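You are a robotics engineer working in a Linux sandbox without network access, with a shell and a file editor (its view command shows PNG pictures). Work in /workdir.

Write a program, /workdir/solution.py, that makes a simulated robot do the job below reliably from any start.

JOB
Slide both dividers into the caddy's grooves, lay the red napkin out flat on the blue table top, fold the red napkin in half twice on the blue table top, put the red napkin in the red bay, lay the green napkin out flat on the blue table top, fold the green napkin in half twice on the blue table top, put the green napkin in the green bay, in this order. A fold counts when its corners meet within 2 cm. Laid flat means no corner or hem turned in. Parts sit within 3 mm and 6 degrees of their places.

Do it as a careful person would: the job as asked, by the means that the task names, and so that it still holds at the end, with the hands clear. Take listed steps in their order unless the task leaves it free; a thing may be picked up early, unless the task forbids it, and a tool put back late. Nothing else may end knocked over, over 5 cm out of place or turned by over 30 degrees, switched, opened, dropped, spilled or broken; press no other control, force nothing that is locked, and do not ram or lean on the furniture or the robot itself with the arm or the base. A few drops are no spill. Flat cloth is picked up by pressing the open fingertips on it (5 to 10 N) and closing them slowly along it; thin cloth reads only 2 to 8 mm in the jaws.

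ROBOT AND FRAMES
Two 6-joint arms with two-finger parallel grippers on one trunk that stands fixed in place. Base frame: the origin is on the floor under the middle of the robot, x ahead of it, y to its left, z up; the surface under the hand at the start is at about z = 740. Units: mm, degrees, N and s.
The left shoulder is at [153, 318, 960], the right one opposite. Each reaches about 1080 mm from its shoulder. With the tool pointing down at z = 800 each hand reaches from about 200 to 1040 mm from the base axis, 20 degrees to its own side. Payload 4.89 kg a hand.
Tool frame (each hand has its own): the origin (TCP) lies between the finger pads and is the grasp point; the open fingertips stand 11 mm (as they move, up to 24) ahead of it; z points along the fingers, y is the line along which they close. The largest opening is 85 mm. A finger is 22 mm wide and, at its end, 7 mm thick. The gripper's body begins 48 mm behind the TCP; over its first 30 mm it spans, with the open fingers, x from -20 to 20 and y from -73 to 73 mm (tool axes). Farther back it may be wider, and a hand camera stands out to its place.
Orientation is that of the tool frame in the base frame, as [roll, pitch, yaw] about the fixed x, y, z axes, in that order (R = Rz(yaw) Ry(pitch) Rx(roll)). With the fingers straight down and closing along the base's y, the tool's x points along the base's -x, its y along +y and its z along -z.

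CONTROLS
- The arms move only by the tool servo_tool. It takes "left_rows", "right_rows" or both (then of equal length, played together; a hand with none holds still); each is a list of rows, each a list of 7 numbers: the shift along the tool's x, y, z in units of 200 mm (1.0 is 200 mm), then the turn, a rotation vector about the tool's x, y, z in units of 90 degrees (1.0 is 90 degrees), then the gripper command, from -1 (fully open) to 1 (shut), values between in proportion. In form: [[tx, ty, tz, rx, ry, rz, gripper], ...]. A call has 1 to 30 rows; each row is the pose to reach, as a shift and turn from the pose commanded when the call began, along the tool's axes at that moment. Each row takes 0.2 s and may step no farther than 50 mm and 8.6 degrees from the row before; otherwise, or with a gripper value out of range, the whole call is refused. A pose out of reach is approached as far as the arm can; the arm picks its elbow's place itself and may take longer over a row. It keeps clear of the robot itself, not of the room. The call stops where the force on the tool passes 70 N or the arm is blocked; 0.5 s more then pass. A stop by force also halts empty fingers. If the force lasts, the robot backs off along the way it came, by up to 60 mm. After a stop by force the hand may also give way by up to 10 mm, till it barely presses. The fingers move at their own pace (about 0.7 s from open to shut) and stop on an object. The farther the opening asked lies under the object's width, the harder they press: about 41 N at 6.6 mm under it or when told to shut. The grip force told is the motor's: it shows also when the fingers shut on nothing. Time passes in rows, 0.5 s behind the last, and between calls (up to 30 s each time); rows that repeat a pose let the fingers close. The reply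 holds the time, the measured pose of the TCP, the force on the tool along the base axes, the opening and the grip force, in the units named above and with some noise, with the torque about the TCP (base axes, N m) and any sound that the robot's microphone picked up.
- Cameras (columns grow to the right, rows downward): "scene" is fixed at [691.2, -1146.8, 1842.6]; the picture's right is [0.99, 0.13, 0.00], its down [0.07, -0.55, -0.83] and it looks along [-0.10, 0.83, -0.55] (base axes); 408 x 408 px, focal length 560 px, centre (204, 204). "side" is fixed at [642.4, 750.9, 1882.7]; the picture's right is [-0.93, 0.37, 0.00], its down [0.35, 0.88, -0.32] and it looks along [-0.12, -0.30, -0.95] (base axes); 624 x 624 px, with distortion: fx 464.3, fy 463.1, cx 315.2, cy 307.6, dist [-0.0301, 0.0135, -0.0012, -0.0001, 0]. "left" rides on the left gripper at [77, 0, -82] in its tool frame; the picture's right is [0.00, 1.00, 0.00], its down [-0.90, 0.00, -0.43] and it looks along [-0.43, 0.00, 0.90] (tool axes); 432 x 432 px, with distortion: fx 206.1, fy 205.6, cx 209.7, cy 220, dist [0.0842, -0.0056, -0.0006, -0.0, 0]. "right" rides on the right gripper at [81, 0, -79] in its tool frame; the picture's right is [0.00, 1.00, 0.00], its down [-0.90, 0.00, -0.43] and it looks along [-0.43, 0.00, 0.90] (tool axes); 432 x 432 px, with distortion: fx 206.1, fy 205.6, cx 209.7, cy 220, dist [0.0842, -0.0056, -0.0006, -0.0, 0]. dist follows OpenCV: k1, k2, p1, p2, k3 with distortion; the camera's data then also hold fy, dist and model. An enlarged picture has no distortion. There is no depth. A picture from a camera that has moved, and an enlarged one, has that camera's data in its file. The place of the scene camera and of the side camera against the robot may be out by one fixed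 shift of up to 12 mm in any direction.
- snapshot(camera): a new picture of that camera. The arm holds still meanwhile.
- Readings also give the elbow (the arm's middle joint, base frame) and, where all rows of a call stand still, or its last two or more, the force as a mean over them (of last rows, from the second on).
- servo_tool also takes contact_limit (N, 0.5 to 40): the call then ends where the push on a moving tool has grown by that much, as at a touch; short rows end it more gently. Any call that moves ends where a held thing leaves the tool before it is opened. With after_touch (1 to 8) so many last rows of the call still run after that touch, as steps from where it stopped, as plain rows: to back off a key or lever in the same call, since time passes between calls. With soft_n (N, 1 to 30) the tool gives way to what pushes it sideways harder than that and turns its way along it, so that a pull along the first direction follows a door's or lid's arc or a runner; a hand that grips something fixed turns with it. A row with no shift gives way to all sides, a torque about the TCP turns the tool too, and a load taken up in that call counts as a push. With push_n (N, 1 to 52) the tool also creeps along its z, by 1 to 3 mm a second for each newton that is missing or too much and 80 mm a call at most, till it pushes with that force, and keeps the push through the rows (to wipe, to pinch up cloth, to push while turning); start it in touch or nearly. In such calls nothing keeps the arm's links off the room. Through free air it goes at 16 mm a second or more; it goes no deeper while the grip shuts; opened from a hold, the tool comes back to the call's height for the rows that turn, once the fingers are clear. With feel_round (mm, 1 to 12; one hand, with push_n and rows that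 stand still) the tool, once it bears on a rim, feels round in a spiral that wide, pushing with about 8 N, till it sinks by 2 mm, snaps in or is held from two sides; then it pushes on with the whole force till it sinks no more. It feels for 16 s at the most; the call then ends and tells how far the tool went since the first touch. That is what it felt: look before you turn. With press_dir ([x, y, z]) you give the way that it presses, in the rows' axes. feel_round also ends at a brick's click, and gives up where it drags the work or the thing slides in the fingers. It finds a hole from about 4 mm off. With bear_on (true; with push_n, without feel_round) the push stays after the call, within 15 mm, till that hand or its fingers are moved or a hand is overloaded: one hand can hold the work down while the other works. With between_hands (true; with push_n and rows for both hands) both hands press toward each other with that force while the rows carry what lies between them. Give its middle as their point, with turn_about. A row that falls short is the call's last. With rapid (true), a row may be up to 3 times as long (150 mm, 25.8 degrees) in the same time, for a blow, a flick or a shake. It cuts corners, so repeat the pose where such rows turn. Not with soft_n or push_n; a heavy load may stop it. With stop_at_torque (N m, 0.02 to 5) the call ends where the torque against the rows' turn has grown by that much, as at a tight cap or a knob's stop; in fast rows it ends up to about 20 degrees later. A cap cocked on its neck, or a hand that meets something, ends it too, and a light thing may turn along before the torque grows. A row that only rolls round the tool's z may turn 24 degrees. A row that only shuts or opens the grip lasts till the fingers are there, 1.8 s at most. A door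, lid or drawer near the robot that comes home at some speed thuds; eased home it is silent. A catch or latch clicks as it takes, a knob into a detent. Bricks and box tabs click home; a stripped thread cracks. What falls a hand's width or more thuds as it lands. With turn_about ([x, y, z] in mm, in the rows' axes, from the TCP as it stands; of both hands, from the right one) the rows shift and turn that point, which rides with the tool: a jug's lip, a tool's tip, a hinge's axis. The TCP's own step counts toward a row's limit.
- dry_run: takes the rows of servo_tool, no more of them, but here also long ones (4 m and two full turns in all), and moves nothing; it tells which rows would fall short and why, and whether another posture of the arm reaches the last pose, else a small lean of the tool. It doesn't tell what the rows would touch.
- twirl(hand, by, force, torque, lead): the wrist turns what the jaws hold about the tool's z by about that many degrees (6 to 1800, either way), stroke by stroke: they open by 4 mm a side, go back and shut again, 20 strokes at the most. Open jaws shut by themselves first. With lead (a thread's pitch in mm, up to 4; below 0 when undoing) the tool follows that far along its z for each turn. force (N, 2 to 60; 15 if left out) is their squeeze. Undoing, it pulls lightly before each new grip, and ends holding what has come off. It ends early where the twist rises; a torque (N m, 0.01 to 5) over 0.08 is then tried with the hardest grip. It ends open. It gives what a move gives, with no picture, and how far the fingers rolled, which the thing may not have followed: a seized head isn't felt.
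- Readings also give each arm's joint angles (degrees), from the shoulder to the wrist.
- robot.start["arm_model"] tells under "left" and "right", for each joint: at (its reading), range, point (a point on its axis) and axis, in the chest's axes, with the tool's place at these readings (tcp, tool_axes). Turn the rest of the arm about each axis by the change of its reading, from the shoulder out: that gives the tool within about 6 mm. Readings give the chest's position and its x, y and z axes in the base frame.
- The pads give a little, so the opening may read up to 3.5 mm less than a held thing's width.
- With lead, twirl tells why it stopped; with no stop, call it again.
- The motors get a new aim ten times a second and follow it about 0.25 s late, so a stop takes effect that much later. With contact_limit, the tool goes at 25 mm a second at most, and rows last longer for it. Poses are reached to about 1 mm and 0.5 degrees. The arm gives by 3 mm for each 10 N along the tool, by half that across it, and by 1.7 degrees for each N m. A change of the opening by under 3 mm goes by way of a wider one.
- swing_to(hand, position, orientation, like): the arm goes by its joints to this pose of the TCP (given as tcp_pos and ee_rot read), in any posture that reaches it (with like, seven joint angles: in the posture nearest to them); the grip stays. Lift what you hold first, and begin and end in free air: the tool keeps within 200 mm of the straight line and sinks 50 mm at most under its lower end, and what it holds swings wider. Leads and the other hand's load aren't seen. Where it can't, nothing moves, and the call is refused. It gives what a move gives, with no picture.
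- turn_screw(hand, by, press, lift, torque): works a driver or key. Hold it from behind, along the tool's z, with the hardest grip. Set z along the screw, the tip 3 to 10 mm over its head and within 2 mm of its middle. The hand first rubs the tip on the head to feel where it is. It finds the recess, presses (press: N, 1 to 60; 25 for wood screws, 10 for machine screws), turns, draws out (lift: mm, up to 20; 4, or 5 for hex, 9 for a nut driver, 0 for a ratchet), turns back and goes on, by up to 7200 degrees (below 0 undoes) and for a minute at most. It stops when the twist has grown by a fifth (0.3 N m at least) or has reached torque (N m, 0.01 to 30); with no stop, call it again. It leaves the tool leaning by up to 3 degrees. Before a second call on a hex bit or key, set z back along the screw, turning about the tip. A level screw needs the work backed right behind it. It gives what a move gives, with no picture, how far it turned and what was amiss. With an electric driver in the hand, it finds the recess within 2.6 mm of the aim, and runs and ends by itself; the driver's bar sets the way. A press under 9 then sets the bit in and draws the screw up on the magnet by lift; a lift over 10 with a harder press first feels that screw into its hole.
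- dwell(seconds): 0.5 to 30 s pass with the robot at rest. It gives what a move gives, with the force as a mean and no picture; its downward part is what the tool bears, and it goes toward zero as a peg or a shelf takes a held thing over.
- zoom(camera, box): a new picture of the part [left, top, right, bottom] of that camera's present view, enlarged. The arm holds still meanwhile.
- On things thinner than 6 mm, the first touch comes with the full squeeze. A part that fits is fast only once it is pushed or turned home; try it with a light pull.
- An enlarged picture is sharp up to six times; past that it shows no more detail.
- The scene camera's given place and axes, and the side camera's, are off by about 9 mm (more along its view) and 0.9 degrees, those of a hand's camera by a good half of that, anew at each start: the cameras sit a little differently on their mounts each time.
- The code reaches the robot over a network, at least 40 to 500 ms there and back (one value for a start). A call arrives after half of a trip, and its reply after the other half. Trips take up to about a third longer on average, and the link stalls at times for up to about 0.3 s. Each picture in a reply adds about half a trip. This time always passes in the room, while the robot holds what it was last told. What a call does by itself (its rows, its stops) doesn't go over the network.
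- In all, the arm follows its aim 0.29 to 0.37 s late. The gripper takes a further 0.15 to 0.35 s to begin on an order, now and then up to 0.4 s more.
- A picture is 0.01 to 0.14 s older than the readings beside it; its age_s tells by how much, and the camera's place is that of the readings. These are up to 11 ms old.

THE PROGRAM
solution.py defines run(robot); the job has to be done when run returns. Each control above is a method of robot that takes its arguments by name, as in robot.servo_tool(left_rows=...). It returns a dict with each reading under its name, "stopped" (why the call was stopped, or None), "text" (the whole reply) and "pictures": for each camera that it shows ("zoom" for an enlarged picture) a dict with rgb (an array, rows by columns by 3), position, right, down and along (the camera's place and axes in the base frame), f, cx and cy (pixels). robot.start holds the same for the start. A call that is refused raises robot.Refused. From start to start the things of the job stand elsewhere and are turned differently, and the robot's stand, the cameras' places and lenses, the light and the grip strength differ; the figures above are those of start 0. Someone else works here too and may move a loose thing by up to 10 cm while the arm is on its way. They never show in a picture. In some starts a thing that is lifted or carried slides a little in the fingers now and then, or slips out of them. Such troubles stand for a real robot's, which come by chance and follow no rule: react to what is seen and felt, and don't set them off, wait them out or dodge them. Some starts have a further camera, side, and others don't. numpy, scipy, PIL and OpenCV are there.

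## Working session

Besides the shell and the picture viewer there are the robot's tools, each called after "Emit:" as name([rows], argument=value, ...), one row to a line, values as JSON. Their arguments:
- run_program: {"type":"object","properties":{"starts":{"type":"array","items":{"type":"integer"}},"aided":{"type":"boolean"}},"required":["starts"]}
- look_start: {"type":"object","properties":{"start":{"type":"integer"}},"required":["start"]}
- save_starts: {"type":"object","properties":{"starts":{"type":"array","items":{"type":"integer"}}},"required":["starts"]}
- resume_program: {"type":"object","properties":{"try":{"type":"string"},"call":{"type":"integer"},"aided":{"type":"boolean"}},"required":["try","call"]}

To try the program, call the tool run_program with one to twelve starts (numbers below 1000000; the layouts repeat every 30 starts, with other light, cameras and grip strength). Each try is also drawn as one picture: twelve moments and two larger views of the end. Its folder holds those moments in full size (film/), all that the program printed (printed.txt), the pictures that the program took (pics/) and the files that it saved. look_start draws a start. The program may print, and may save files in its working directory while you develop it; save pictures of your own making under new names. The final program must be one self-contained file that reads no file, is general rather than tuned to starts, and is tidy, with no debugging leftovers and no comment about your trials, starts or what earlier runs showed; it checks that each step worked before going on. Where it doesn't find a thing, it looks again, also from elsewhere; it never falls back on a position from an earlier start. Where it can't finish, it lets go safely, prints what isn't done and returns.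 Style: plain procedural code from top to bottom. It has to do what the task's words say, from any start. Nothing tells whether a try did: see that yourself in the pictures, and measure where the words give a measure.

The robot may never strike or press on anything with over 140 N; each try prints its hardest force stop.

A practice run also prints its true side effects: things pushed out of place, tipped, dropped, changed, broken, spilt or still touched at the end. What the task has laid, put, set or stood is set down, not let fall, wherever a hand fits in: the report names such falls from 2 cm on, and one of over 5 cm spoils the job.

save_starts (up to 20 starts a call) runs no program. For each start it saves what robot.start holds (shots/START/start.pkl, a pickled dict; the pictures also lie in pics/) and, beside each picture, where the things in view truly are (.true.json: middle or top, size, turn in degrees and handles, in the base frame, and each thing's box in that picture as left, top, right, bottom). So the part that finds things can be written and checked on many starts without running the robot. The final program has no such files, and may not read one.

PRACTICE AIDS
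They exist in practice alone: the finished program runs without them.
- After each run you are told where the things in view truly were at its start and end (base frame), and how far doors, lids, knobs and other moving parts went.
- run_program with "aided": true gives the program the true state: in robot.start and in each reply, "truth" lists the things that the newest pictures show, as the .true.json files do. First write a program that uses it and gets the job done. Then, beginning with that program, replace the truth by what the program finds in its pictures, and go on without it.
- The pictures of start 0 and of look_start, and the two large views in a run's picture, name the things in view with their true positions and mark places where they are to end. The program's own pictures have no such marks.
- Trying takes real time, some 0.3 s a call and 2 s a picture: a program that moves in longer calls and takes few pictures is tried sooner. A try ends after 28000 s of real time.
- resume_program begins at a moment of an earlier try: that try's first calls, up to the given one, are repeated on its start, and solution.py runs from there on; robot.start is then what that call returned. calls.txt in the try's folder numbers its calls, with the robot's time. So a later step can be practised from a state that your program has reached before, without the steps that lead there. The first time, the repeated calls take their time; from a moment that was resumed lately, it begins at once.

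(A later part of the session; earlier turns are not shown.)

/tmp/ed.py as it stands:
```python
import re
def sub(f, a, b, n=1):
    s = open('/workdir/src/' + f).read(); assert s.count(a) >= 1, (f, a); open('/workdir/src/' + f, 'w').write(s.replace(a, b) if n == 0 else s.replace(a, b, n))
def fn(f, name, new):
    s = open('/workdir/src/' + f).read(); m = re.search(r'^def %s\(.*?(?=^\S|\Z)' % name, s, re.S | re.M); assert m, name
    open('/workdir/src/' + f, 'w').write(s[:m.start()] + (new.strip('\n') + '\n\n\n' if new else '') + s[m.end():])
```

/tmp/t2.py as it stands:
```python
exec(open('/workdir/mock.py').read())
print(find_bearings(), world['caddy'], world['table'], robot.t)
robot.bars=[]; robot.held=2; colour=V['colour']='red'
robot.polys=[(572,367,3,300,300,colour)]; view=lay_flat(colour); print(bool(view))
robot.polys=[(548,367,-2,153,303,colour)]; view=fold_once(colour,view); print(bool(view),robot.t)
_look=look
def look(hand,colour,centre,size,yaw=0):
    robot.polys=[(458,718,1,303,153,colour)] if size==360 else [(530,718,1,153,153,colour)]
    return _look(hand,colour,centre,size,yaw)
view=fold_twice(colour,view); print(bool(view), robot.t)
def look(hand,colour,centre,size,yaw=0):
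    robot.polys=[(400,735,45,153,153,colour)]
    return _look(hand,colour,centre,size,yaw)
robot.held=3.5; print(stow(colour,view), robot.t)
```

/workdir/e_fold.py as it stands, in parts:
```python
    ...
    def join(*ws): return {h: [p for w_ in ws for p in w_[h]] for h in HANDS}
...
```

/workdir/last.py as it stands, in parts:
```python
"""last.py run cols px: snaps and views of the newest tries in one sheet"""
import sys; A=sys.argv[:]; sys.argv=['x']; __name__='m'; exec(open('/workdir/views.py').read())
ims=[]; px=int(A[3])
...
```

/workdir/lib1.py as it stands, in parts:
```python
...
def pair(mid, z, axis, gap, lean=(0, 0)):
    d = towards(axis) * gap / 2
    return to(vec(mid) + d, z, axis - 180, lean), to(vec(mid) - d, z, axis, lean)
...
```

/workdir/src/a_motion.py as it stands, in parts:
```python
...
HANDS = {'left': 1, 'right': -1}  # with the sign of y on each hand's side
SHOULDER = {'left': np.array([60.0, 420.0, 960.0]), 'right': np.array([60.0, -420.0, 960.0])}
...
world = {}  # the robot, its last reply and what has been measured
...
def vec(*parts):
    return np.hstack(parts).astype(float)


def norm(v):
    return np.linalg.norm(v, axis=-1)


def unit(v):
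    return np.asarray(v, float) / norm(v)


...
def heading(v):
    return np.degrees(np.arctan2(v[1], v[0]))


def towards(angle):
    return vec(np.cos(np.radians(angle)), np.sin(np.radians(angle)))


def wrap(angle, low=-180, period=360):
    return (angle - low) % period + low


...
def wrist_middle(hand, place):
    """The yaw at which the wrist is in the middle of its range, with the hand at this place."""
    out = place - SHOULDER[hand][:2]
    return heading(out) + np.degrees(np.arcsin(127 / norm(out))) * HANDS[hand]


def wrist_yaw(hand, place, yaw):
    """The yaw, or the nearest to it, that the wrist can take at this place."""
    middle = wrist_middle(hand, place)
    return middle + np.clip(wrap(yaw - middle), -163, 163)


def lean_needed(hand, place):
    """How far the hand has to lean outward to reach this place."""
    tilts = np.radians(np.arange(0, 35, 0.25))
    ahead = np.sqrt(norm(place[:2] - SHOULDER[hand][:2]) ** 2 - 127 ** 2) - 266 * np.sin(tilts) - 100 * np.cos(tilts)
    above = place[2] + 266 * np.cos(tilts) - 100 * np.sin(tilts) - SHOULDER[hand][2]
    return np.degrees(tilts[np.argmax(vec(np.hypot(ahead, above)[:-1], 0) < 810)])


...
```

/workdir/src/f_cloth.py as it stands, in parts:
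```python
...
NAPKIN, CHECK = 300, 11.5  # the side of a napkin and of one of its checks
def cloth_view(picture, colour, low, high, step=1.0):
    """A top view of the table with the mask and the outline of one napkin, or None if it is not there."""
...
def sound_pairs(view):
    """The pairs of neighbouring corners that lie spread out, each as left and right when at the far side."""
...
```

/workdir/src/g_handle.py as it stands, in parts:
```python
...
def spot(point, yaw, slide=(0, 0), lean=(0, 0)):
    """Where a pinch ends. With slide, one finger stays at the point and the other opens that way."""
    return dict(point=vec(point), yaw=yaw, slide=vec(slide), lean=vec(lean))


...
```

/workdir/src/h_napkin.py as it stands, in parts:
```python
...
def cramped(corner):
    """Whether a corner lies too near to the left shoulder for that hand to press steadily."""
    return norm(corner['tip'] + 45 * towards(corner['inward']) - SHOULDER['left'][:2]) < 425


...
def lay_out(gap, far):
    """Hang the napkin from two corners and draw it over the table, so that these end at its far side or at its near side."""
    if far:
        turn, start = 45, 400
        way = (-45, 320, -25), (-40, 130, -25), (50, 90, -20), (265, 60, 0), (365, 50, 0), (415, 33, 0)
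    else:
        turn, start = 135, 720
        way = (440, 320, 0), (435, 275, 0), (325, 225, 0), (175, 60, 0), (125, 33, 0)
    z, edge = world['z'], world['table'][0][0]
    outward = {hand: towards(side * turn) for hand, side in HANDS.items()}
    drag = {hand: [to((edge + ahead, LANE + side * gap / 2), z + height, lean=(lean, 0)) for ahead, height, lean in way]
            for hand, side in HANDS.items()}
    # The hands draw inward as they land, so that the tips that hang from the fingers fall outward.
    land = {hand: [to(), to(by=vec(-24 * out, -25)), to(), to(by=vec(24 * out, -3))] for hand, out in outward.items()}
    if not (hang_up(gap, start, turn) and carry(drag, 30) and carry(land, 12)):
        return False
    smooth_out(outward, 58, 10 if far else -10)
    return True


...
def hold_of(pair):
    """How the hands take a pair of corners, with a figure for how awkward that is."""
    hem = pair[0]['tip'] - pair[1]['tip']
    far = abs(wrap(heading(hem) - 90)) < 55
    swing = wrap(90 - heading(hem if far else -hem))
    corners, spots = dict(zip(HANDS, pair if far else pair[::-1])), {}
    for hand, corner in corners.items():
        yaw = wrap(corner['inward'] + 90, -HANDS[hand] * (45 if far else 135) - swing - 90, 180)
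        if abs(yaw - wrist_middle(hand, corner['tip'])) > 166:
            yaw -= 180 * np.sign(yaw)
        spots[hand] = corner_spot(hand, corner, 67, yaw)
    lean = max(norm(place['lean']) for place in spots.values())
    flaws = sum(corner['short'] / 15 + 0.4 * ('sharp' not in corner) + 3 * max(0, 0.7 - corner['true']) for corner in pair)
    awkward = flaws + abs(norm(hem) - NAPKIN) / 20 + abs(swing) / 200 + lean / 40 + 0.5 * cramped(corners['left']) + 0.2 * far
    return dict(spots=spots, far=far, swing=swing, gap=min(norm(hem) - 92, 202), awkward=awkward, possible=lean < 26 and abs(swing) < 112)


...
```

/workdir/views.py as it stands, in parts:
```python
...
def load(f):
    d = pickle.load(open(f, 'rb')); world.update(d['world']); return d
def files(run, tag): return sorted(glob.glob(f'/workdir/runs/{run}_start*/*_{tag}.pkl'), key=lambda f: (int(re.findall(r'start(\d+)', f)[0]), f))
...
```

```bash
cd /workdir; cat > /tmp/e2.py <<'EOF'
exec(open('/tmp/ed.py').read())
fn('h_napkin.py', 'corner_spot', '''
def corner_spot(hand, corner, inset, yaw):
    """A pinch across a corner's diagonal in which the inner finger stays this far from the tip."""
    point = corner['tip'] + inset * towards(corner['inward'])
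    # A hand at the end of its reach leans so that both fingertips stay level.
    along = towards(yaw) @ unit(point - SHOULDER[hand][:2])
    lean = lean_needed(hand, vec(point, world['z'] + 10)) / along * towards(yaw) if abs(along) > 0.75 else vec(0, 0)
    return spot(point + np.clip(lean / 2, -6, 6), wrist_yaw(hand, point, yaw), -towards(corner['inward']), lean)
''')
fn('h_napkin.py', 'hold_of', '''
def hold_of(pair):
    """How the hands take a pair of corners, with a figure for how awkward that is."""
    hem = pair[0]['tip'] - pair[1]['tip']
    far = abs(wrap(heading(hem) - 90)) < 55
    swing = wrap(90 - heading(hem if far else -hem))
    corners, spots = dict(zip(HANDS, pair if far else pair[::-1])), {}
    for hand, corner in corners.items():
        yaw = wrap(corner['inward'] + 90, -HANDS[hand] * (45 if far else 135) - swing - 90, 180)
        if abs(yaw - wrist_middle(hand, corner['tip'] + 67 * towards(corner['inward']))) > 170:
            yaw -= 180 * np.sign(yaw)
        spots[hand] = corner_spot(hand, corner, 67, yaw)
    lean = lean_needed('right', vec(spots['right']['point'], world['z']))
    flaws = sum(corner['short'] / 15 + 0.4 * ('sharp' not in corner) + 3 * max(0, 0.7 - corner['true']) for corner in pair)
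    return dict(spots=spots, far=far, swing=swing, gap=min(norm(hem) - 92, 202),
                possible=lean < (24 if spots['right']['lean'].any() else 5) and -100 < swing < 112,
                awkward=flaws + abs(norm(hem) - NAPKIN) / 20 + abs(swing) / 200 + lean / 40 + 0.5 * cramped(corners['left']) + 0.2 * far)
''')
EOF
python /tmp/e2.py; ./mk.sh; cat > /tmp/p2.py <<'EOF'
import sys; sys.argv=['x']; __name__='m'; exec(open('/workdir/views.py').read())
for r in ('061','062','064'):
  for f in files(r,'laid')+files(r,'heap'):
    d=load(f)
    if not d['box'] or not d['truth']: continue
    v=cloth_view(d['picture'],d['colour'],d['box'][0],d['box'][1])
    if not v or not .58<v['area']<.995: continue
    c=np.array(d['truth'][0],float); out=[]
    for p in sorted(sound_pairs(v),key=lambda p:hold_of(p)['awkward']):
        h=hold_of(p); out.append('%s%s%d a%.1f l%d e%d/%d'%('' if h['possible'] else 'X','F' if h['far'] else 'N',h['swing'],h['awkward'],norm(h['spots']['right']['lean']),*[norm(c[:,:2]-k['tip']).min() for k in p]))
    if out: print(f[14:-4].replace('_start',':'),'%.2f'%v['area'],' | '.join(out))
EOF
python /tmp/p2.py; timeout 400 python /tmp/t2.py
```

```text
061:84/21_laid 0.86 N-10 a0.8 l0 e2/1 | N88 a0.9 l11 e1/0
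061:86/33_laid 0.78 N-14 a1.8 l0 e11/0 | N93 a2.7 l10 e0/23
061:87/16_laid 0.88 N-10 a0.8 l0 e1/2 | N87 a0.8 l8 e2/1
061:88/19_laid 0.94 N-5 a0.7 l0 e2/0 | N89 a1.1 l13 e0/2
061:90/19_laid 0.91 N-15 a0.8 l0 e2/2 | N80 a0.9 l4 e2/4
061:90/34_laid 0.77 N-18 a1.7 l0 e14/2 | N87 a3.4 l7 e2/35
061:91/04_laid 0.98 N-1 a0.7 l0 e0/1 | N91 a1.1 l15 e1/3 | F2 a2.1 l0 e3/14 | N-92 a2.9 l0 e14/0
061:91/32_laid 0.86 N98 a1.4 l19 e1/1 | N-2 a2.7 l0 e37/1
061:91/34_laid 0.71 N60 a2.8 l0 e37/0
061:92/04_laid 0.97 N1 a0.5 l0 e1/0 | N94 a1.8 l13 e0/9
061:93/36_laid 0.97 F0 a1.6 l0 e11/9 | N-4 a1.9 l0 e17/0 | N89 a2.1 l12 e0/11 | N-91 a2.8 l0 e9/17
061:94/22_laid 0.93 N-4 a0.7 l0 e2/0 | F-14 a0.8 l0 e41/4 | N-93 a0.9 l0 e4/2
061:94/23_laid 0.89 N11 a0.1 l0 e1/0 | N-80 a1.1 l0 e3/1
061:94/30_laid 0.88 N-9 a0.7 l0 e3/0 | N89 a1.1 l6 e0/1 | F-1 a2.9 l0 e1/22
061:85/25_heap 0.69 N-27 a0.9 l0 e5/1
061:90/21_heap 0.68 F42 a1.2 l0 e1/1
062:96/08_laid 0.90 N-5 a0.2 l0 e1/1 | XN90 a2.9 l24 e1/13
062:97/10_laid 0.89 N87 a1.3 l18 e4/2 | N-3 a1.6 l0 e29/4 | N-92 a3.3 l15 e26/29 | F0 a4.1 l15 e2/26
062:97/11_laid 0.93 N92 a1.0 l10 e1/2 | F2 a2.6 l0 e2/18
062:100/13_laid 0.83 N-4 a1.6 l0 e17/0
062:100/14_laid 0.97 N-86 a1.1 l0 e15/3 | F-1 a2.0 l0 e21/15 | N0 a2.6 l0 e3/11 | N94 a3.7 l10 e11/21
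062:107/12_laid 0.96 N-8 a1.8 l0 e29/2 | XN-100 a3.8 l12 e14/29
062:97/12_heap 0.67 N-9 a3.0 l0 e39/1
062:104/12_heap 0.61 N73 a2.2 l3 e1/8
064:108/05_laid 0.82 N-88 a1.2 l16 e3/0
064:108/06_laid 0.75 N-82 a1.9 l15 e4/0
064:108/07_laid 0.81 N-87 a1.3 l0 e5/1
064:109/05_laid 0.89 N84 a1.0 l18 e1/0
064:109/06_laid 0.85 N82 a1.2 l20 e1/0 | N-9 a1.8 l0 e30/1
064:109/08_laid 0.85 N83 a1.2 l19 e0/1
064:109/11_laid 0.92 N-8 a0.3 l0 e0/0 | N86 a1.0 l19 e0/0
064:110/05_laid 0.94 N-9 a0.5 l0 e6/1 | N86 a2.7 l19 e1/22
064:111/05_laid 0.76 N-7 a0.3 l0 e4/0
064:112/05_laid 0.91 N-12 a0.3 l0 e4/1 | N84 a1.0 l19 e1/1
064:112/07_laid 0.99 N0 a0.7 l0 e5/2 | N92 a0.7 l8 e2/0
064:112/08_laid 0.98 F9 a0.4 l0 e1/3 | N-79 a1.0 l0 e3/6 | N96 a1.2 l6 e6/1 | N9 a2.1 l0 e6/6
064:112/09_laid 0.93 N-81 a1.3 l13 e12/28 | XN98 a1.5 l37 e3/0 | F8 a1.8 l13 e0/12 | N8 a1.8 l0 e28/3
064:112/10_laid 0.91 N88 a1.7 l3 e20/1 | F1 a2.2 l0 e1/22 | N-86 a2.2 l0 e22/22
064:112/11_laid 0.91 N6 a2.0 l0 e26/6 | N-82 a2.1 l12 e31/26 | XN96 a2.6 l30 e6/21 | F7 a3.8 l12 e21/31
064:112/12_laid 0.90 N92 a1.5 l5 e1/5 | N-86 a2.1 l0 e29/12 | F3 a3.0 l0 e5/29
064:113/05_laid 0.86 N-99 a3.2 l17 e36/0
064:113/06_laid 0.79 F2 a2.9 l0 e0/56 | N-82 a5.7 l0 e56/58
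064:113/07_laid 0.99 N2 a0.1 l0 e3/1 | XN93 a2.4 l23 e1/18
064:113/10_laid 0.72 N85 a2.5 l15 e2/18
064:114/05_laid 0.98 N3 a0.0 l0 e1/0 | XN91 a1.2 l25 e0/4 | N-92 a1.3 l14 e4/1 | F2 a1.9 l14 e4/4
064:114/06_laid 0.97 N1 a0.0 l0 e2/0 | N-95 a1.3 l12 e5/2 | XN90 a1.9 l23 e0/8 | F0 a2.9 l12 e8/5
064:114/07_laid 0.84 N0 a1.2 l0 e0/28
064:114/09_laid 0.74 N86 a2.2 l3 e31/29
064:117/08_laid 0.98 XN94 a1.3 l30 e2/3 | N3 a1.9 l0 e33/2
064:118/05_laid 0.85 N-10 a0.2 l0 e3/3 | XN92 a2.1 l22 e3/1
064:118/09_laid 0.92 N-7 a0.3 l0 e1/0 | XN88 a1.3 l22 e0/7 | F5 a2.6 l10 e7/20
064:118/10_laid 0.76 N77 a3.3 l14 e2/32
064:119/05_laid 0.82 N-17 a0.4 l0 e3/1
064:119/09_laid 0.87 N-6 a0.9 l0 e12/4 | N95 a1.2 l20 e4/3
064:119/10_laid 0.88 N93 a1.5 l18 e2/3 | F5 a2.6 l8 e3/18
064:119/11_laid 0.95 N-6 a1.3 l0 e16/1 | XN85 a3.1 l22 e1/22
True [589.   45.2 746.    0.1] [[331. -88.]
 [880. 848.]] 55.900000000000006
True
True 122.40000000000003
True 174.00000000000006
False 235.9000000000001
```

```bash
cd /workdir; sed -i 's/(265, 60, 0), (365, 50, 0), (415, 33, 0)/(245, 60, 0), (340, 50, 0), (390, 33, 0)/' src/h_napkin.py; ./mk.sh; python -m pyflakes solution.py 2>/dev/null | head; grep -n "390, 33" solution.py; cp -r src src_065
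```

```text
1261:        way = (-45, 320, -25), (-40, 130, -25), (50, 90, -20), (245, 60, 0), (340, 50, 0), (390, 33, 0)
```

Emit:
run_program(starts=[120,121,122,123,124,125,126,127,128,129,130,131], aided=true)

```text
start 120: the program ran to its end; ended at 1335 s after 564 calls; force stops 1, the hardest at 70 N; side effects: napkin green is still touched; picture: runs/065_start120/film.png
truly, at the start (base frame, mm): divider middle [576.0, 360.0, 766.0], turned -58.0 degrees; divider middle [692.0, 323.0, 766.0], turned -92.0 degrees; red napkin middle [475.0, 701.0, 759.0], its own corners [[462.0, 781.0, 741.0], [390.0, 681.0, 764.0], [434.0, 593.0, 741.0], [567.0, 773.0, 741.0]], 31% lying open; blue table top top [608.0, 380.0, 740.0], turned -90.0 degrees; red bay top [463.0, 45.0, 746.0], turned -90.0 degrees; green napkin middle [695.0, 690.0, 757.0], its own corners [[692.0, 796.0, 759.0], [682.0, 703.0, 741.0], [690.0, 562.0, 741.0], [730.0, 737.0, 741.0]], 25% lying open; green bay top [715.0, 45.0, 746.0], turned -90.0 degrees; table caddy middle [589.0, 45.0, 762.0], turned -90.0 degrees
truly, at the end (base frame, mm): divider middle [566.0, 44.0, 772.0], turned -90.0 degrees; divider middle [610.0, 45.0, 772.0], turned -90.0 degrees; red napkin middle [455.0, 50.0, 751.0], its own corners [[389.0, 112.0, 756.0], [401.0, 114.0, 746.0], [390.0, 129.0, 748.0], [391.0, 116.0, 754.0]], 26% lying open; blue table top top [608.0, 380.0, 740.0], turned -90.0 degrees; red bay top [462.0, 45.0, 746.0], turned -90.0 degrees; green napkin middle [384.0, 237.0, 973.0], its own corners [[421.0, 204.0, 781.0], [410.0, 238.0, 916.0], [446.0, 264.0, 1128.0], [381.0, 285.0, 899.0]], 11% lying open; green bay top [714.0, 45.0, 746.0], turned -90.0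 degrees
truly, parts that move: light switch rocker turns from -7 (shut) to 7 (open) degrees: 7 at the start, 7 to 7 on the way, 7 at the end
cap

start 121: the program ran to its end; ended at 1216 s after 503 calls; force stops 0; side effects: none; picture: runs/065_start121/film.png
truly, at the start (base frame, mm): divider middle [560.0, 298.0, 766.0], turned -110.0 degrees; divider middle [648.0, 346.0, 766.0], turned -101.0 degrees; red napkin middle [475.0, 701.0, 759.0], its own corners [[462.0, 781.0, 741.0], [390.0, 681.0, 764.0], [434.0, 593.0, 741.0], [567.0, 773.0, 741.0]], 31% lying open; blue table top top [608.0, 380.0, 740.0], turned -90.0 degrees; red bay top [463.0, 45.0, 746.0], turned -90.0 degrees; green napkin middle [695.0, 690.0, 757.0], its own corners [[692.0, 796.0, 759.0], [682.0, 703.0, 741.0], [690.0, 562.0, 741.0], [730.0, 737.0, 741.0]], 25% lying open; green bay top [715.0, 45.0, 746.0], turned -90.0 degrees; table caddy middle [589.0, 45.0, 762.0], turned -90.0 degrees
truly, at the end (base frame, mm): divider middle [566.0, 46.0, 772.0], turned -90.0 degrees; divider middle [610.0, 45.0, 772.0], turned -90.0 degrees; red napkin middle [461.0, 47.0, 749.0], its own corners [[391.0, 119.0, 753.0], [393.0, 105.0, 758.0], [385.0, 121.0, 755.0], [387.0, 116.0, 753.0]], 26% lying open; blue table top top [608.0, 380.0, 740.0], turned -90.0 degrees; red bay top [462.0, 45.0, 746.0], turned -90.0 degrees; green napkin middle [711.0, 48.0, 749.0], its own corners [[638.0, 125.0, 754.0], [642.0, 108.0, 751.0], [641.0, 110.0, 756.0], [635.0, 124.0, 747.0]], 27% lying open; green bay top [714.0, 46.0, 746.0], turned -90.0 degrees
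truly, parts that move: light switch rocker turns from -7 (shut) to 7 (open) degrees: 7 at the start, 7 to 7 on the way, 7 at the end

start 122: the program ran to its end; ended at 1116 s after 470 calls; force stops 0; side effects: none; picture: runs/065_start122/film.png
truly, at the start (base frame, mm): divider middle [545.0, 345.0, 766.0], turned -118.0 degrees; divider middle [686.0, 343.0, 766.0], turned -81.0 degrees; red napkin middle [475.0, 701.0, 759.0], its own corners [[462.0, 781.0, 741.0], [390.0, 681.0, 764.0], [434.0, 593.0, 741.0], [567.0, 773.0, 741.0]], 31% lying open; blue table top top [608.0, 380.0, 740.0], turned -90.0 degrees; red bay top [463.0, 45.0, 746.0], turned -90.0 degrees; green napkin middle [695.0, 690.0, 757.0], its own corners [[692.0, 796.0, 759.0], [682.0, 703.0, 741.0], [690.0, 562.0, 741.0], [730.0, 737.0, 741.0]], 25% lying open; green bay top [715.0, 45.0, 746.0], turned -90.0 degrees; table caddy middle [589.0, 45.0, 762.0], turned -90.0 degrees
truly, at the end (base frame, mm): divider middle [566.0, 46.0, 772.0], turned -90.0 degrees; divider middle [611.0, 45.0, 772.0], turned -90.0 degrees; red napkin middle [458.0, 47.0, 751.0], its own corners [[397.0, 116.0, 751.0], [392.0, 123.0, 747.0], [395.0, 120.0, 748.0], [398.0, 119.0, 749.0]], 26% lying open; blue table top top [608.0, 380.0, 740.0], turned -90.0 degrees; red bay top [463.0, 45.0, 746.0], turned -90.0 degrees; green napkin middle [715.0, 48.0, 749.0], its own corners [[647.0, 119.0, 755.0], [641.0, 123.0, 747.0], [641.0, 123.0, 748.0], [649.0, 123.0, 749.0]], 27% lying open; green bay top [715.0, 45.0, 746.0], turned -90.0 degrees
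truly, parts that move: light switch rocker turns from -7 (shut) to 7 (open) degrees: 7 at the start, 7 to 7 on the way, 7 at the end

start 123: the program ran to its end; ended at 1138 s after 516 calls; force stops 0; side effects: none; picture: runs/065_start123/film.png
truly, at the start (base frame, mm): divider middle [570.0, 296.0, 766.0], turned -76.0 degrees; divider middle [693.0, 315.0, 766.0], turned -80.0 degrees; red napkin middle [475.0, 701.0, 759.0], its own corners [[462.0, 781.0, 741.0], [390.0, 681.0, 764.0], [434.0, 593.0, 741.0], [567.0, 773.0, 741.0]], 31% lying open; blue table top top [608.0, 380.0, 740.0], turned -90.0 degrees; red bay top [463.0, 45.0, 746.0], turned -90.0 degrees; green napkin middle [695.0, 690.0, 757.0], its own corners [[692.0, 796.0, 759.0], [682.0, 703.0, 741.0], [690.0, 562.0, 741.0], [730.0, 737.0, 741.0]], 25% lying open; green bay top [715.0, 45.0, 746.0], turned -90.0 degrees; table caddy middle [589.0, 45.0, 762.0], turned -90.0 degrees
truly, at the end (base frame, mm): divider middle [566.0, 47.0, 772.0], turned -90.0 degrees; divider middle [610.0, 47.0, 772.0], turned -90.0 degrees; red napkin middle [457.0, 48.0, 752.0], its own corners [[393.0, 112.0, 751.0], [383.0, 110.0, 747.0], [388.0, 113.0, 747.0], [394.0, 113.0, 750.0]], 26% lying open; blue table top top [608.0, 380.0, 740.0], turned -90.0 degrees; red bay top [462.0, 45.0, 746.0], turned -90.0 degrees; green napkin middle [711.0, 45.0, 749.0], its own corners [[640.0, 123.0, 747.0], [643.0, 115.0, 754.0], [648.0, 116.0, 755.0], [647.0, 106.0, 763.0]], 26% lying open; green bay top [714.0, 46.0, 746.0], turned -90.0 degrees
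truly, parts that move: light switch rocker turns from -7 (shut) to 7 (open) degrees: 7 at the start, 7 to 7 on the way, 7 at the end

start 124: the program ran to its end; ended at 1216 s after 555 calls; force stops 0; side effects: none; picture: runs/065_start124/film.png
truly, at the start (base frame, mm): divider middle [560.0, 312.0, 766.0], turned -92.0 degrees; divider middle [656.0, 281.0, 766.0], turned -73.0 degrees; red napkin middle [475.0, 701.0, 759.0], its own corners [[462.0, 781.0, 741.0], [390.0, 681.0, 764.0], [434.0, 593.0, 741.0], [567.0, 773.0, 741.0]], 31% lying open; blue table top top [608.0, 380.0, 740.0], turned -90.0 degrees; red bay top [463.0, 45.0, 746.0], turned -90.0 degrees; green napkin middle [695.0, 690.0, 757.0], its own corners [[692.0, 796.0, 759.0], [682.0, 703.0, 741.0], [690.0, 562.0, 741.0], [730.0, 737.0, 741.0]], 25% lying open; green bay top [715.0, 45.0, 746.0], turned -90.0 degrees; table caddy middle [589.0, 45.0, 762.0], turned -90.0 degrees
truly, at the end (base frame, mm): divider middle [567.0, 45.0, 772.0], turned -90.0 degrees; divider middle [611.0, 44.0, 772.0], turned -90.0 degrees; red napkin middle [628.0, 380.0, 742.0], its own corners [[774.0, 224.0, 746.0], [486.0, 248.0, 741.0], [481.0, 536.0, 741.0], [768.0, 515.0, 741.0]], 97% lying open; blue table top top [608.0, 380.0, 740.0], turned -90.0 degrees; red bay top [463.0, 45.0, 746.0], turned -90.0 degrees; green napkin middle [695.0, 690.0, 757.0], its own corners [[692.0, 796.0, 759.0], [682.0, 703.0, 741.0], [690.0, 562.0, 741.0], [730.0, 737.0, 741.0]], 25% lying open; green bay top [715.0, 45.0, 746.0], turned -90.0 degrees
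truly, parts that move: light switch rocker turns from -7 (shut) to 7 (open) degrees: 7 at the start, 7 to 7 on the way, 7 at the end
cap

start 125: the program ran to its end; ended at 1233 s after 575 calls; force stops 0; side effects: none; picture: runs/065_start125/film.png
truly, at the start (base frame, mm): divider middle [575.0, 300.0, 766.0], turned -101.0 degrees; divider middle [643.0, 330.0, 766.0], turned -97.0 degrees; red napkin middle [474.0, 701.0, 759.0], its own corners [[462.0, 781.0, 741.0], [390.0, 682.0, 764.0], [434.0, 594.0, 741.0], [567.0, 773.0, 741.0]], 31% lying open; blue table top top [608.0, 380.0, 740.0], turned -90.0 degrees; red bay top [463.0, 45.0, 746.0], turned -90.0 degrees; green napkin middle [695.0, 691.0, 757.0], its own corners [[692.0, 796.0, 759.0], [681.0, 703.0, 741.0], [689.0, 562.0, 741.0], [729.0, 737.0, 741.0]], 25% lying open; green bay top [715.0, 45.0, 746.0], turned -90.0 degrees; table caddy middle [589.0, 45.0, 762.0], turned -90.0 degrees
truly, at the end (base frame, mm): divider middle [566.0, 45.0, 772.0], turned -90.0 degrees; divider middle [610.0, 46.0, 772.0], turned -90.0 degrees; red napkin middle [455.0, 49.0, 749.0], its own corners [[390.0, 125.0, 750.0], [389.0, 113.0, 751.0], [380.0, 123.0, 747.0], [382.0, 122.0, 749.0]], 27% lying open; blue table top top [608.0, 380.0, 740.0], turned -90.0 degrees; red bay top [463.0, 45.0, 746.0], turned -90.0 degrees; green napkin middle [638.0, 386.0, 742.0], its own corners [[495.0, 540.0, 741.0], [782.0, 519.0, 745.0], [782.0, 229.0, 749.0], [485.0, 244.0, 741.0]], 98% lying open; green bay top [715.0, 45.0, 746.0], turned -90.0 degrees
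truly, parts that move: light switch rocker turns from -7 (shut) to 7 (open) degrees: 7 at the start, 7 to 7 on the way, 7 at the end
cap

start 126: the program ran to its end; ended at 1035 s after 449 calls; force stops 0; side effects: none; picture: runs/065_start126/film.png
truly, at the start (base frame, mm): divider middle [605.0, 295.0, 766.0], turned -92.0 degrees; divider middle [694.0, 288.0, 766.0], turned -66.0 degrees; red napkin middle [475.0, 701.0, 759.0], its own corners [[462.0, 781.0, 741.0], [390.0, 681.0, 764.0], [434.0, 593.0, 741.0], [567.0, 773.0, 741.0]], 31% lying open; blue table top top [608.0, 380.0, 740.0], turned -90.0 degrees; red bay top [463.0, 45.0, 746.0], turned -90.0 degrees; green napkin middle [695.0, 690.0, 757.0], its own corners [[692.0, 796.0, 759.0], [682.0, 703.0, 741.0], [690.0, 562.0, 741.0], [730.0, 737.0, 741.0]], 25% lying open; green bay top [715.0, 45.0, 746.0], turned -90.0 degrees; table caddy middle [589.0, 45.0, 762.0], turned -90.0 degrees
truly, at the end (base frame, mm): divider middle [566.0, 44.0, 772.0], turned -90.0 degrees; divider middle [611.0, 45.0, 772.0], turned -90.0 degrees; red napkin middle [460.0, 45.0, 750.0], its own corners [[389.0, 110.0, 750.0], [391.0, 111.0, 747.0], [392.0, 110.0, 748.0], [391.0, 112.0, 748.0]], 26% lying open; blue table top top [608.0, 380.0, 740.0], turned -90.0 degrees; red bay top [463.0, 45.0, 746.0], turned -90.0 degrees; green napkin middle [711.0, 51.0, 749.0], its own corners [[647.0, 108.0, 763.0], [628.0, 118.0, 747.0], [636.0, 118.0, 748.0], [642.0, 116.0, 750.0]], 27% lying open; green bay top [715.0, 45.0, 746.0], turned -90.0 degrees
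truly, parts that move: light switch rocker turns from -7 (shut) to 7 (open) degrees: 7 at the start, 7 to 7 on the way, 7 at the end

start 127: the program ran to its end; ended at 1157 s after 547 calls; force stops 1, the hardest at 70 N; side effects: napkin green is still touched; picture: runs/065_start127/film.png
truly, at the start (base frame, mm): divider middle [596.0, 352.0, 766.0], turned -74.0 degrees; divider middle [679.0, 350.0, 766.0], turned -108.0 degrees; red napkin middle [475.0, 701.0, 759.0], its own corners [[462.0, 781.0, 741.0], [390.0, 681.0, 764.0], [434.0, 593.0, 741.0], [567.0, 773.0, 741.0]], 31% lying open; blue table top top [608.0, 380.0, 740.0], turned -90.0 degrees; red bay top [463.0, 45.0, 746.0], turned -90.0 degrees; green napkin middle [695.0, 690.0, 757.0], its own corners [[692.0, 796.0, 759.0], [682.0, 703.0, 741.0], [690.0, 562.0, 741.0], [730.0, 737.0, 741.0]], 25% lying open; green bay top [715.0, 45.0, 746.0], turned -90.0 degrees; table caddy middle [589.0, 45.0, 762.0], turned -90.0 degrees
truly, at the end (base frame, mm): divider middle [566.0, 43.0, 772.0], turned -90.0 degrees; divider middle [609.0, 44.0, 772.0], turned -90.0 degrees; red napkin middle [451.0, 41.0, 751.0], its own corners [[387.0, 111.0, 748.0], [391.0, 113.0, 750.0], [389.0, 110.0, 752.0], [384.0, 112.0, 747.0]], 25% lying open; blue table top top [608.0, 380.0, 740.0], turned -90.0 degrees; red bay top [462.0, 43.0, 746.0], turned -90.0 degrees; green napkin middle [604.0, 432.0, 748.0], its own corners [[653.0, 548.0, 747.0], [608.0, 307.0, 741.0], [431.0, 346.0, 750.0], [626.0, 415.0, 740.0]], 43% lying open; green bay top [714.0, 44.0, 746.0], turned -90.0 degrees
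truly, parts that move: light switch rocker turns from -7 (shut) to 7 (open) degrees: 7 at the start, 7 to 7 on the way, 7 at the end
cap

start 128: the program ran to its end; ended at 993 s after 477 calls; force stops 0; side effects: none; picture: runs/065_start128/film.png
truly, at the start (base frame, mm): divider middle [588.0, 304.0, 766.0], turned -89.0 degrees; divider middle [694.0, 321.0, 766.0], turned -110.0 degrees; red napkin middle [475.0, 701.0, 759.0], its own corners [[462.0, 781.0, 741.0], [390.0, 681.0, 764.0], [434.0, 593.0, 741.0], [567.0, 773.0, 741.0]], 31% lying open; blue table top top [608.0, 380.0, 740.0], turned -90.0 degrees; red bay top [463.0, 45.0, 746.0], turned -90.0 degrees; green napkin middle [695.0, 690.0, 757.0], its own corners [[692.0, 796.0, 759.0], [682.0, 703.0, 741.0], [690.0, 562.0, 741.0], [730.0, 737.0, 741.0]], 25% lying open; green bay top [715.0, 45.0, 746.0], turned -90.0 degrees; table caddy middle [589.0, 45.0, 762.0], turned -90.0 degrees
truly, at the end (base frame, mm): divider middle [567.0, 46.0, 772.0], turned -90.0 degrees; divider middle [611.0, 45.0, 772.0], turned -90.0 degrees; red napkin middle [461.0, 44.0, 749.0], its own corners [[388.0, 117.0, 753.0], [393.0, 114.0, 752.0], [394.0, 117.0, 755.0], [396.0, 110.0, 754.0]], 25% lying open; blue table top top [608.0, 380.0, 740.0], turned -90.0 degrees; red bay top [463.0, 45.0, 746.0], turned -90.0 degrees; green napkin middle [710.0, 51.0, 750.0], its own corners [[644.0, 114.0, 753.0], [627.0, 125.0, 751.0], [635.0, 125.0, 757.0], [648.0, 120.0, 749.0]], 27% lying open; green bay top [715.0, 45.0, 746.0], turned -90.0 degrees
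truly, parts that move: light switch rocker turns from -7 (shut) to 7 (open) degrees: 7 at the start, 7 to 7 on the way, 7 at the end

start 129: the program ran to its end; ended at 1145 s after 493 calls; force stops 0; side effects: napkin red is still touched; picture: runs/065_start129/film.png
truly, at the start (base frame, mm): divider middle [600.0, 283.0, 766.0], turned -87.0 degrees; divider middle [685.0, 369.0, 766.0], turned -78.0 degrees; red napkin middle [475.0, 701.0, 759.0], its own corners [[462.0, 781.0, 741.0], [390.0, 681.0, 764.0], [434.0, 593.0, 741.0], [567.0, 773.0, 741.0]], 31% lying open; blue table top top [608.0, 380.0, 740.0], turned -90.0 degrees; red bay top [463.0, 45.0, 746.0], turned -90.0 degrees; green napkin middle [695.0, 690.0, 757.0], its own corners [[692.0, 796.0, 759.0], [682.0, 703.0, 741.0], [690.0, 562.0, 741.0], [730.0, 737.0, 741.0]], 25% lying open; green bay top [715.0, 45.0, 746.0], turned -90.0 degrees; table caddy middle [589.0, 45.0, 762.0], turned -90.0 degrees
truly, at the end (base frame, mm): divider middle [567.0, 45.0, 772.0], turned -90.0 degrees; divider middle [611.0, 45.0, 772.0], turned -90.0 degrees; red napkin middle [702.0, 473.0, 752.0], its own corners [[736.0, 358.0, 741.0], [646.0, 334.0, 741.0], [561.0, 605.0, 741.0], [825.0, 564.0, 741.0]], 55% lying open; blue table top top [608.0, 380.0, 740.0], turned -90.0 degrees; red bay top [463.0, 44.0, 746.0], turned -90.0 degrees; green napkin middle [696.0, 692.0, 757.0], its own corners [[693.0, 796.0, 759.0], [682.0, 703.0, 741.0], [706.0, 566.0, 741.0], [730.0, 737.0, 741.0]], 25% lying open; green bay top [715.0, 44.0, 746.0], turned -90.0 degrees
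truly, parts that move: light switch rocker turns from -7 (shut) to 7 (open) degrees: 7 at the start, 7 to 7 on the way, 7 at the end
cap

start 130: the program ran to its end; ended at 1173 s after 470 calls; force stops 0; side effects: none; picture: runs/065_start130/film.png
truly, at the start (base frame, mm): divider middle [619.0, 331.0, 766.0], turned -93.0 degrees; divider middle [549.0, 410.0, 766.0], turned -113.0 degrees; red napkin middle [475.0, 701.0, 759.0], its own corners [[462.0, 781.0, 741.0], [390.0, 681.0, 764.0], [434.0, 593.0, 741.0], [567.0, 773.0, 741.0]], 31% lying open; blue table top top [608.0, 380.0, 740.0], turned -90.0 degrees; red bay top [463.0, 45.0, 746.0], turned -90.0 degrees; green napkin middle [695.0, 690.0, 757.0], its own corners [[692.0, 796.0, 759.0], [682.0, 703.0, 741.0], [690.0, 562.0, 741.0], [730.0, 737.0, 741.0]], 25% lying open; green bay top [715.0, 45.0, 746.0], turned -90.0 degrees; table caddy middle [589.0, 45.0, 762.0], turned -90.0 degrees; light switch rocker middle [884.0, -200.0, 1143.0], turned to 7.0 degrees (shut -7.0, open 7.0)
truly, at the end (base frame, mm): divider middle [611.0, 45.0, 772.0], turned -90.0 degrees; divider middle [566.0, 45.0, 772.0], turned -90.0 degrees; red napkin middle [455.0, 43.0, 750.0], its own corners [[394.0, 116.0, 753.0], [395.0, 121.0, 747.0], [398.0, 119.0, 748.0], [394.0, 116.0, 748.0]], 25% lying open; blue table top top [608.0, 380.0, 740.0], turned -90.0 degrees; red bay top [463.0, 45.0, 746.0], turned -90.0 degrees; green napkin middle [714.0, 46.0, 749.0], its own corners [[641.0, 123.0, 747.0], [645.0, 122.0, 748.0], [645.0, 118.0, 753.0], [648.0, 113.0, 757.0]], 26% lying open; green bay top [715.0, 45.0, 746.0], turned -90.0 degrees
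truly, parts that move: light switch rocker turns from -7 (shut) to 7 (open) degrees: 7 at the start, 7 to 7 on the way, 7 at the end

start 131: the program ran to its end; ended at 892 s after 402 calls; force stops 0; side effects: none; picture: runs/065_start131/film.png
truly, at the start (base frame, mm): divider middle [574.0, 327.0, 766.0], turned -83.0 degrees; divider middle [662.0, 330.0, 766.0], turned -112.0 degrees; red napkin middle [474.0, 701.0, 759.0], its own corners [[462.0, 781.0, 741.0], [390.0, 682.0, 764.0], [434.0, 594.0, 741.0], [567.0, 773.0, 741.0]], 31% lying open; blue table top top [608.0, 380.0, 740.0], turned -90.0 degrees; red bay top [463.0, 45.0, 746.0], turned -90.0 degrees; green napkin middle [695.0, 691.0, 757.0], its own corners [[692.0, 796.0, 759.0], [681.0, 703.0, 741.0], [689.0, 562.0, 741.0], [729.0, 737.0, 741.0]], 25% lying open; green bay top [715.0, 45.0, 746.0], turned -90.0 degrees; table caddy middle [589.0, 45.0, 762.0], turned -90.0 degrees; light switch rocker middle [885.0, -200.0, 1143.0], turned to 7.0 degrees (shut -7.0, open 7.0)
truly, at the end (base frame, mm): divider middle [566.0, 46.0, 772.0], turned -90.0 degrees; divider middle [611.0, 47.0, 772.0], turned -90.0 degrees; red napkin middle [463.0, 48.0, 752.0], its own corners [[391.0, 114.0, 750.0], [393.0, 120.0, 747.0], [393.0, 117.0, 748.0], [392.0, 115.0, 748.0]], 24% lying open; blue table top top [608.0, 380.0, 740.0], turned -90.0 degrees; red bay top [462.0, 45.0, 746.0], turned -90.0 degrees; green napkin middle [708.0, 52.0, 750.0], its own corners [[640.0, 116.0, 750.0], [637.0, 127.0, 747.0], [643.0, 126.0, 748.0], [641.0, 117.0, 749.0]], 26% lying open; green bay top [714.0, 46.0, 746.0], turned -90.0 degrees
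truly, parts that move: light switch rocker turns from -7 (shut) to 7 (open) degrees: 7 at the start, 7 to 7 on the way, 7 at the end
```

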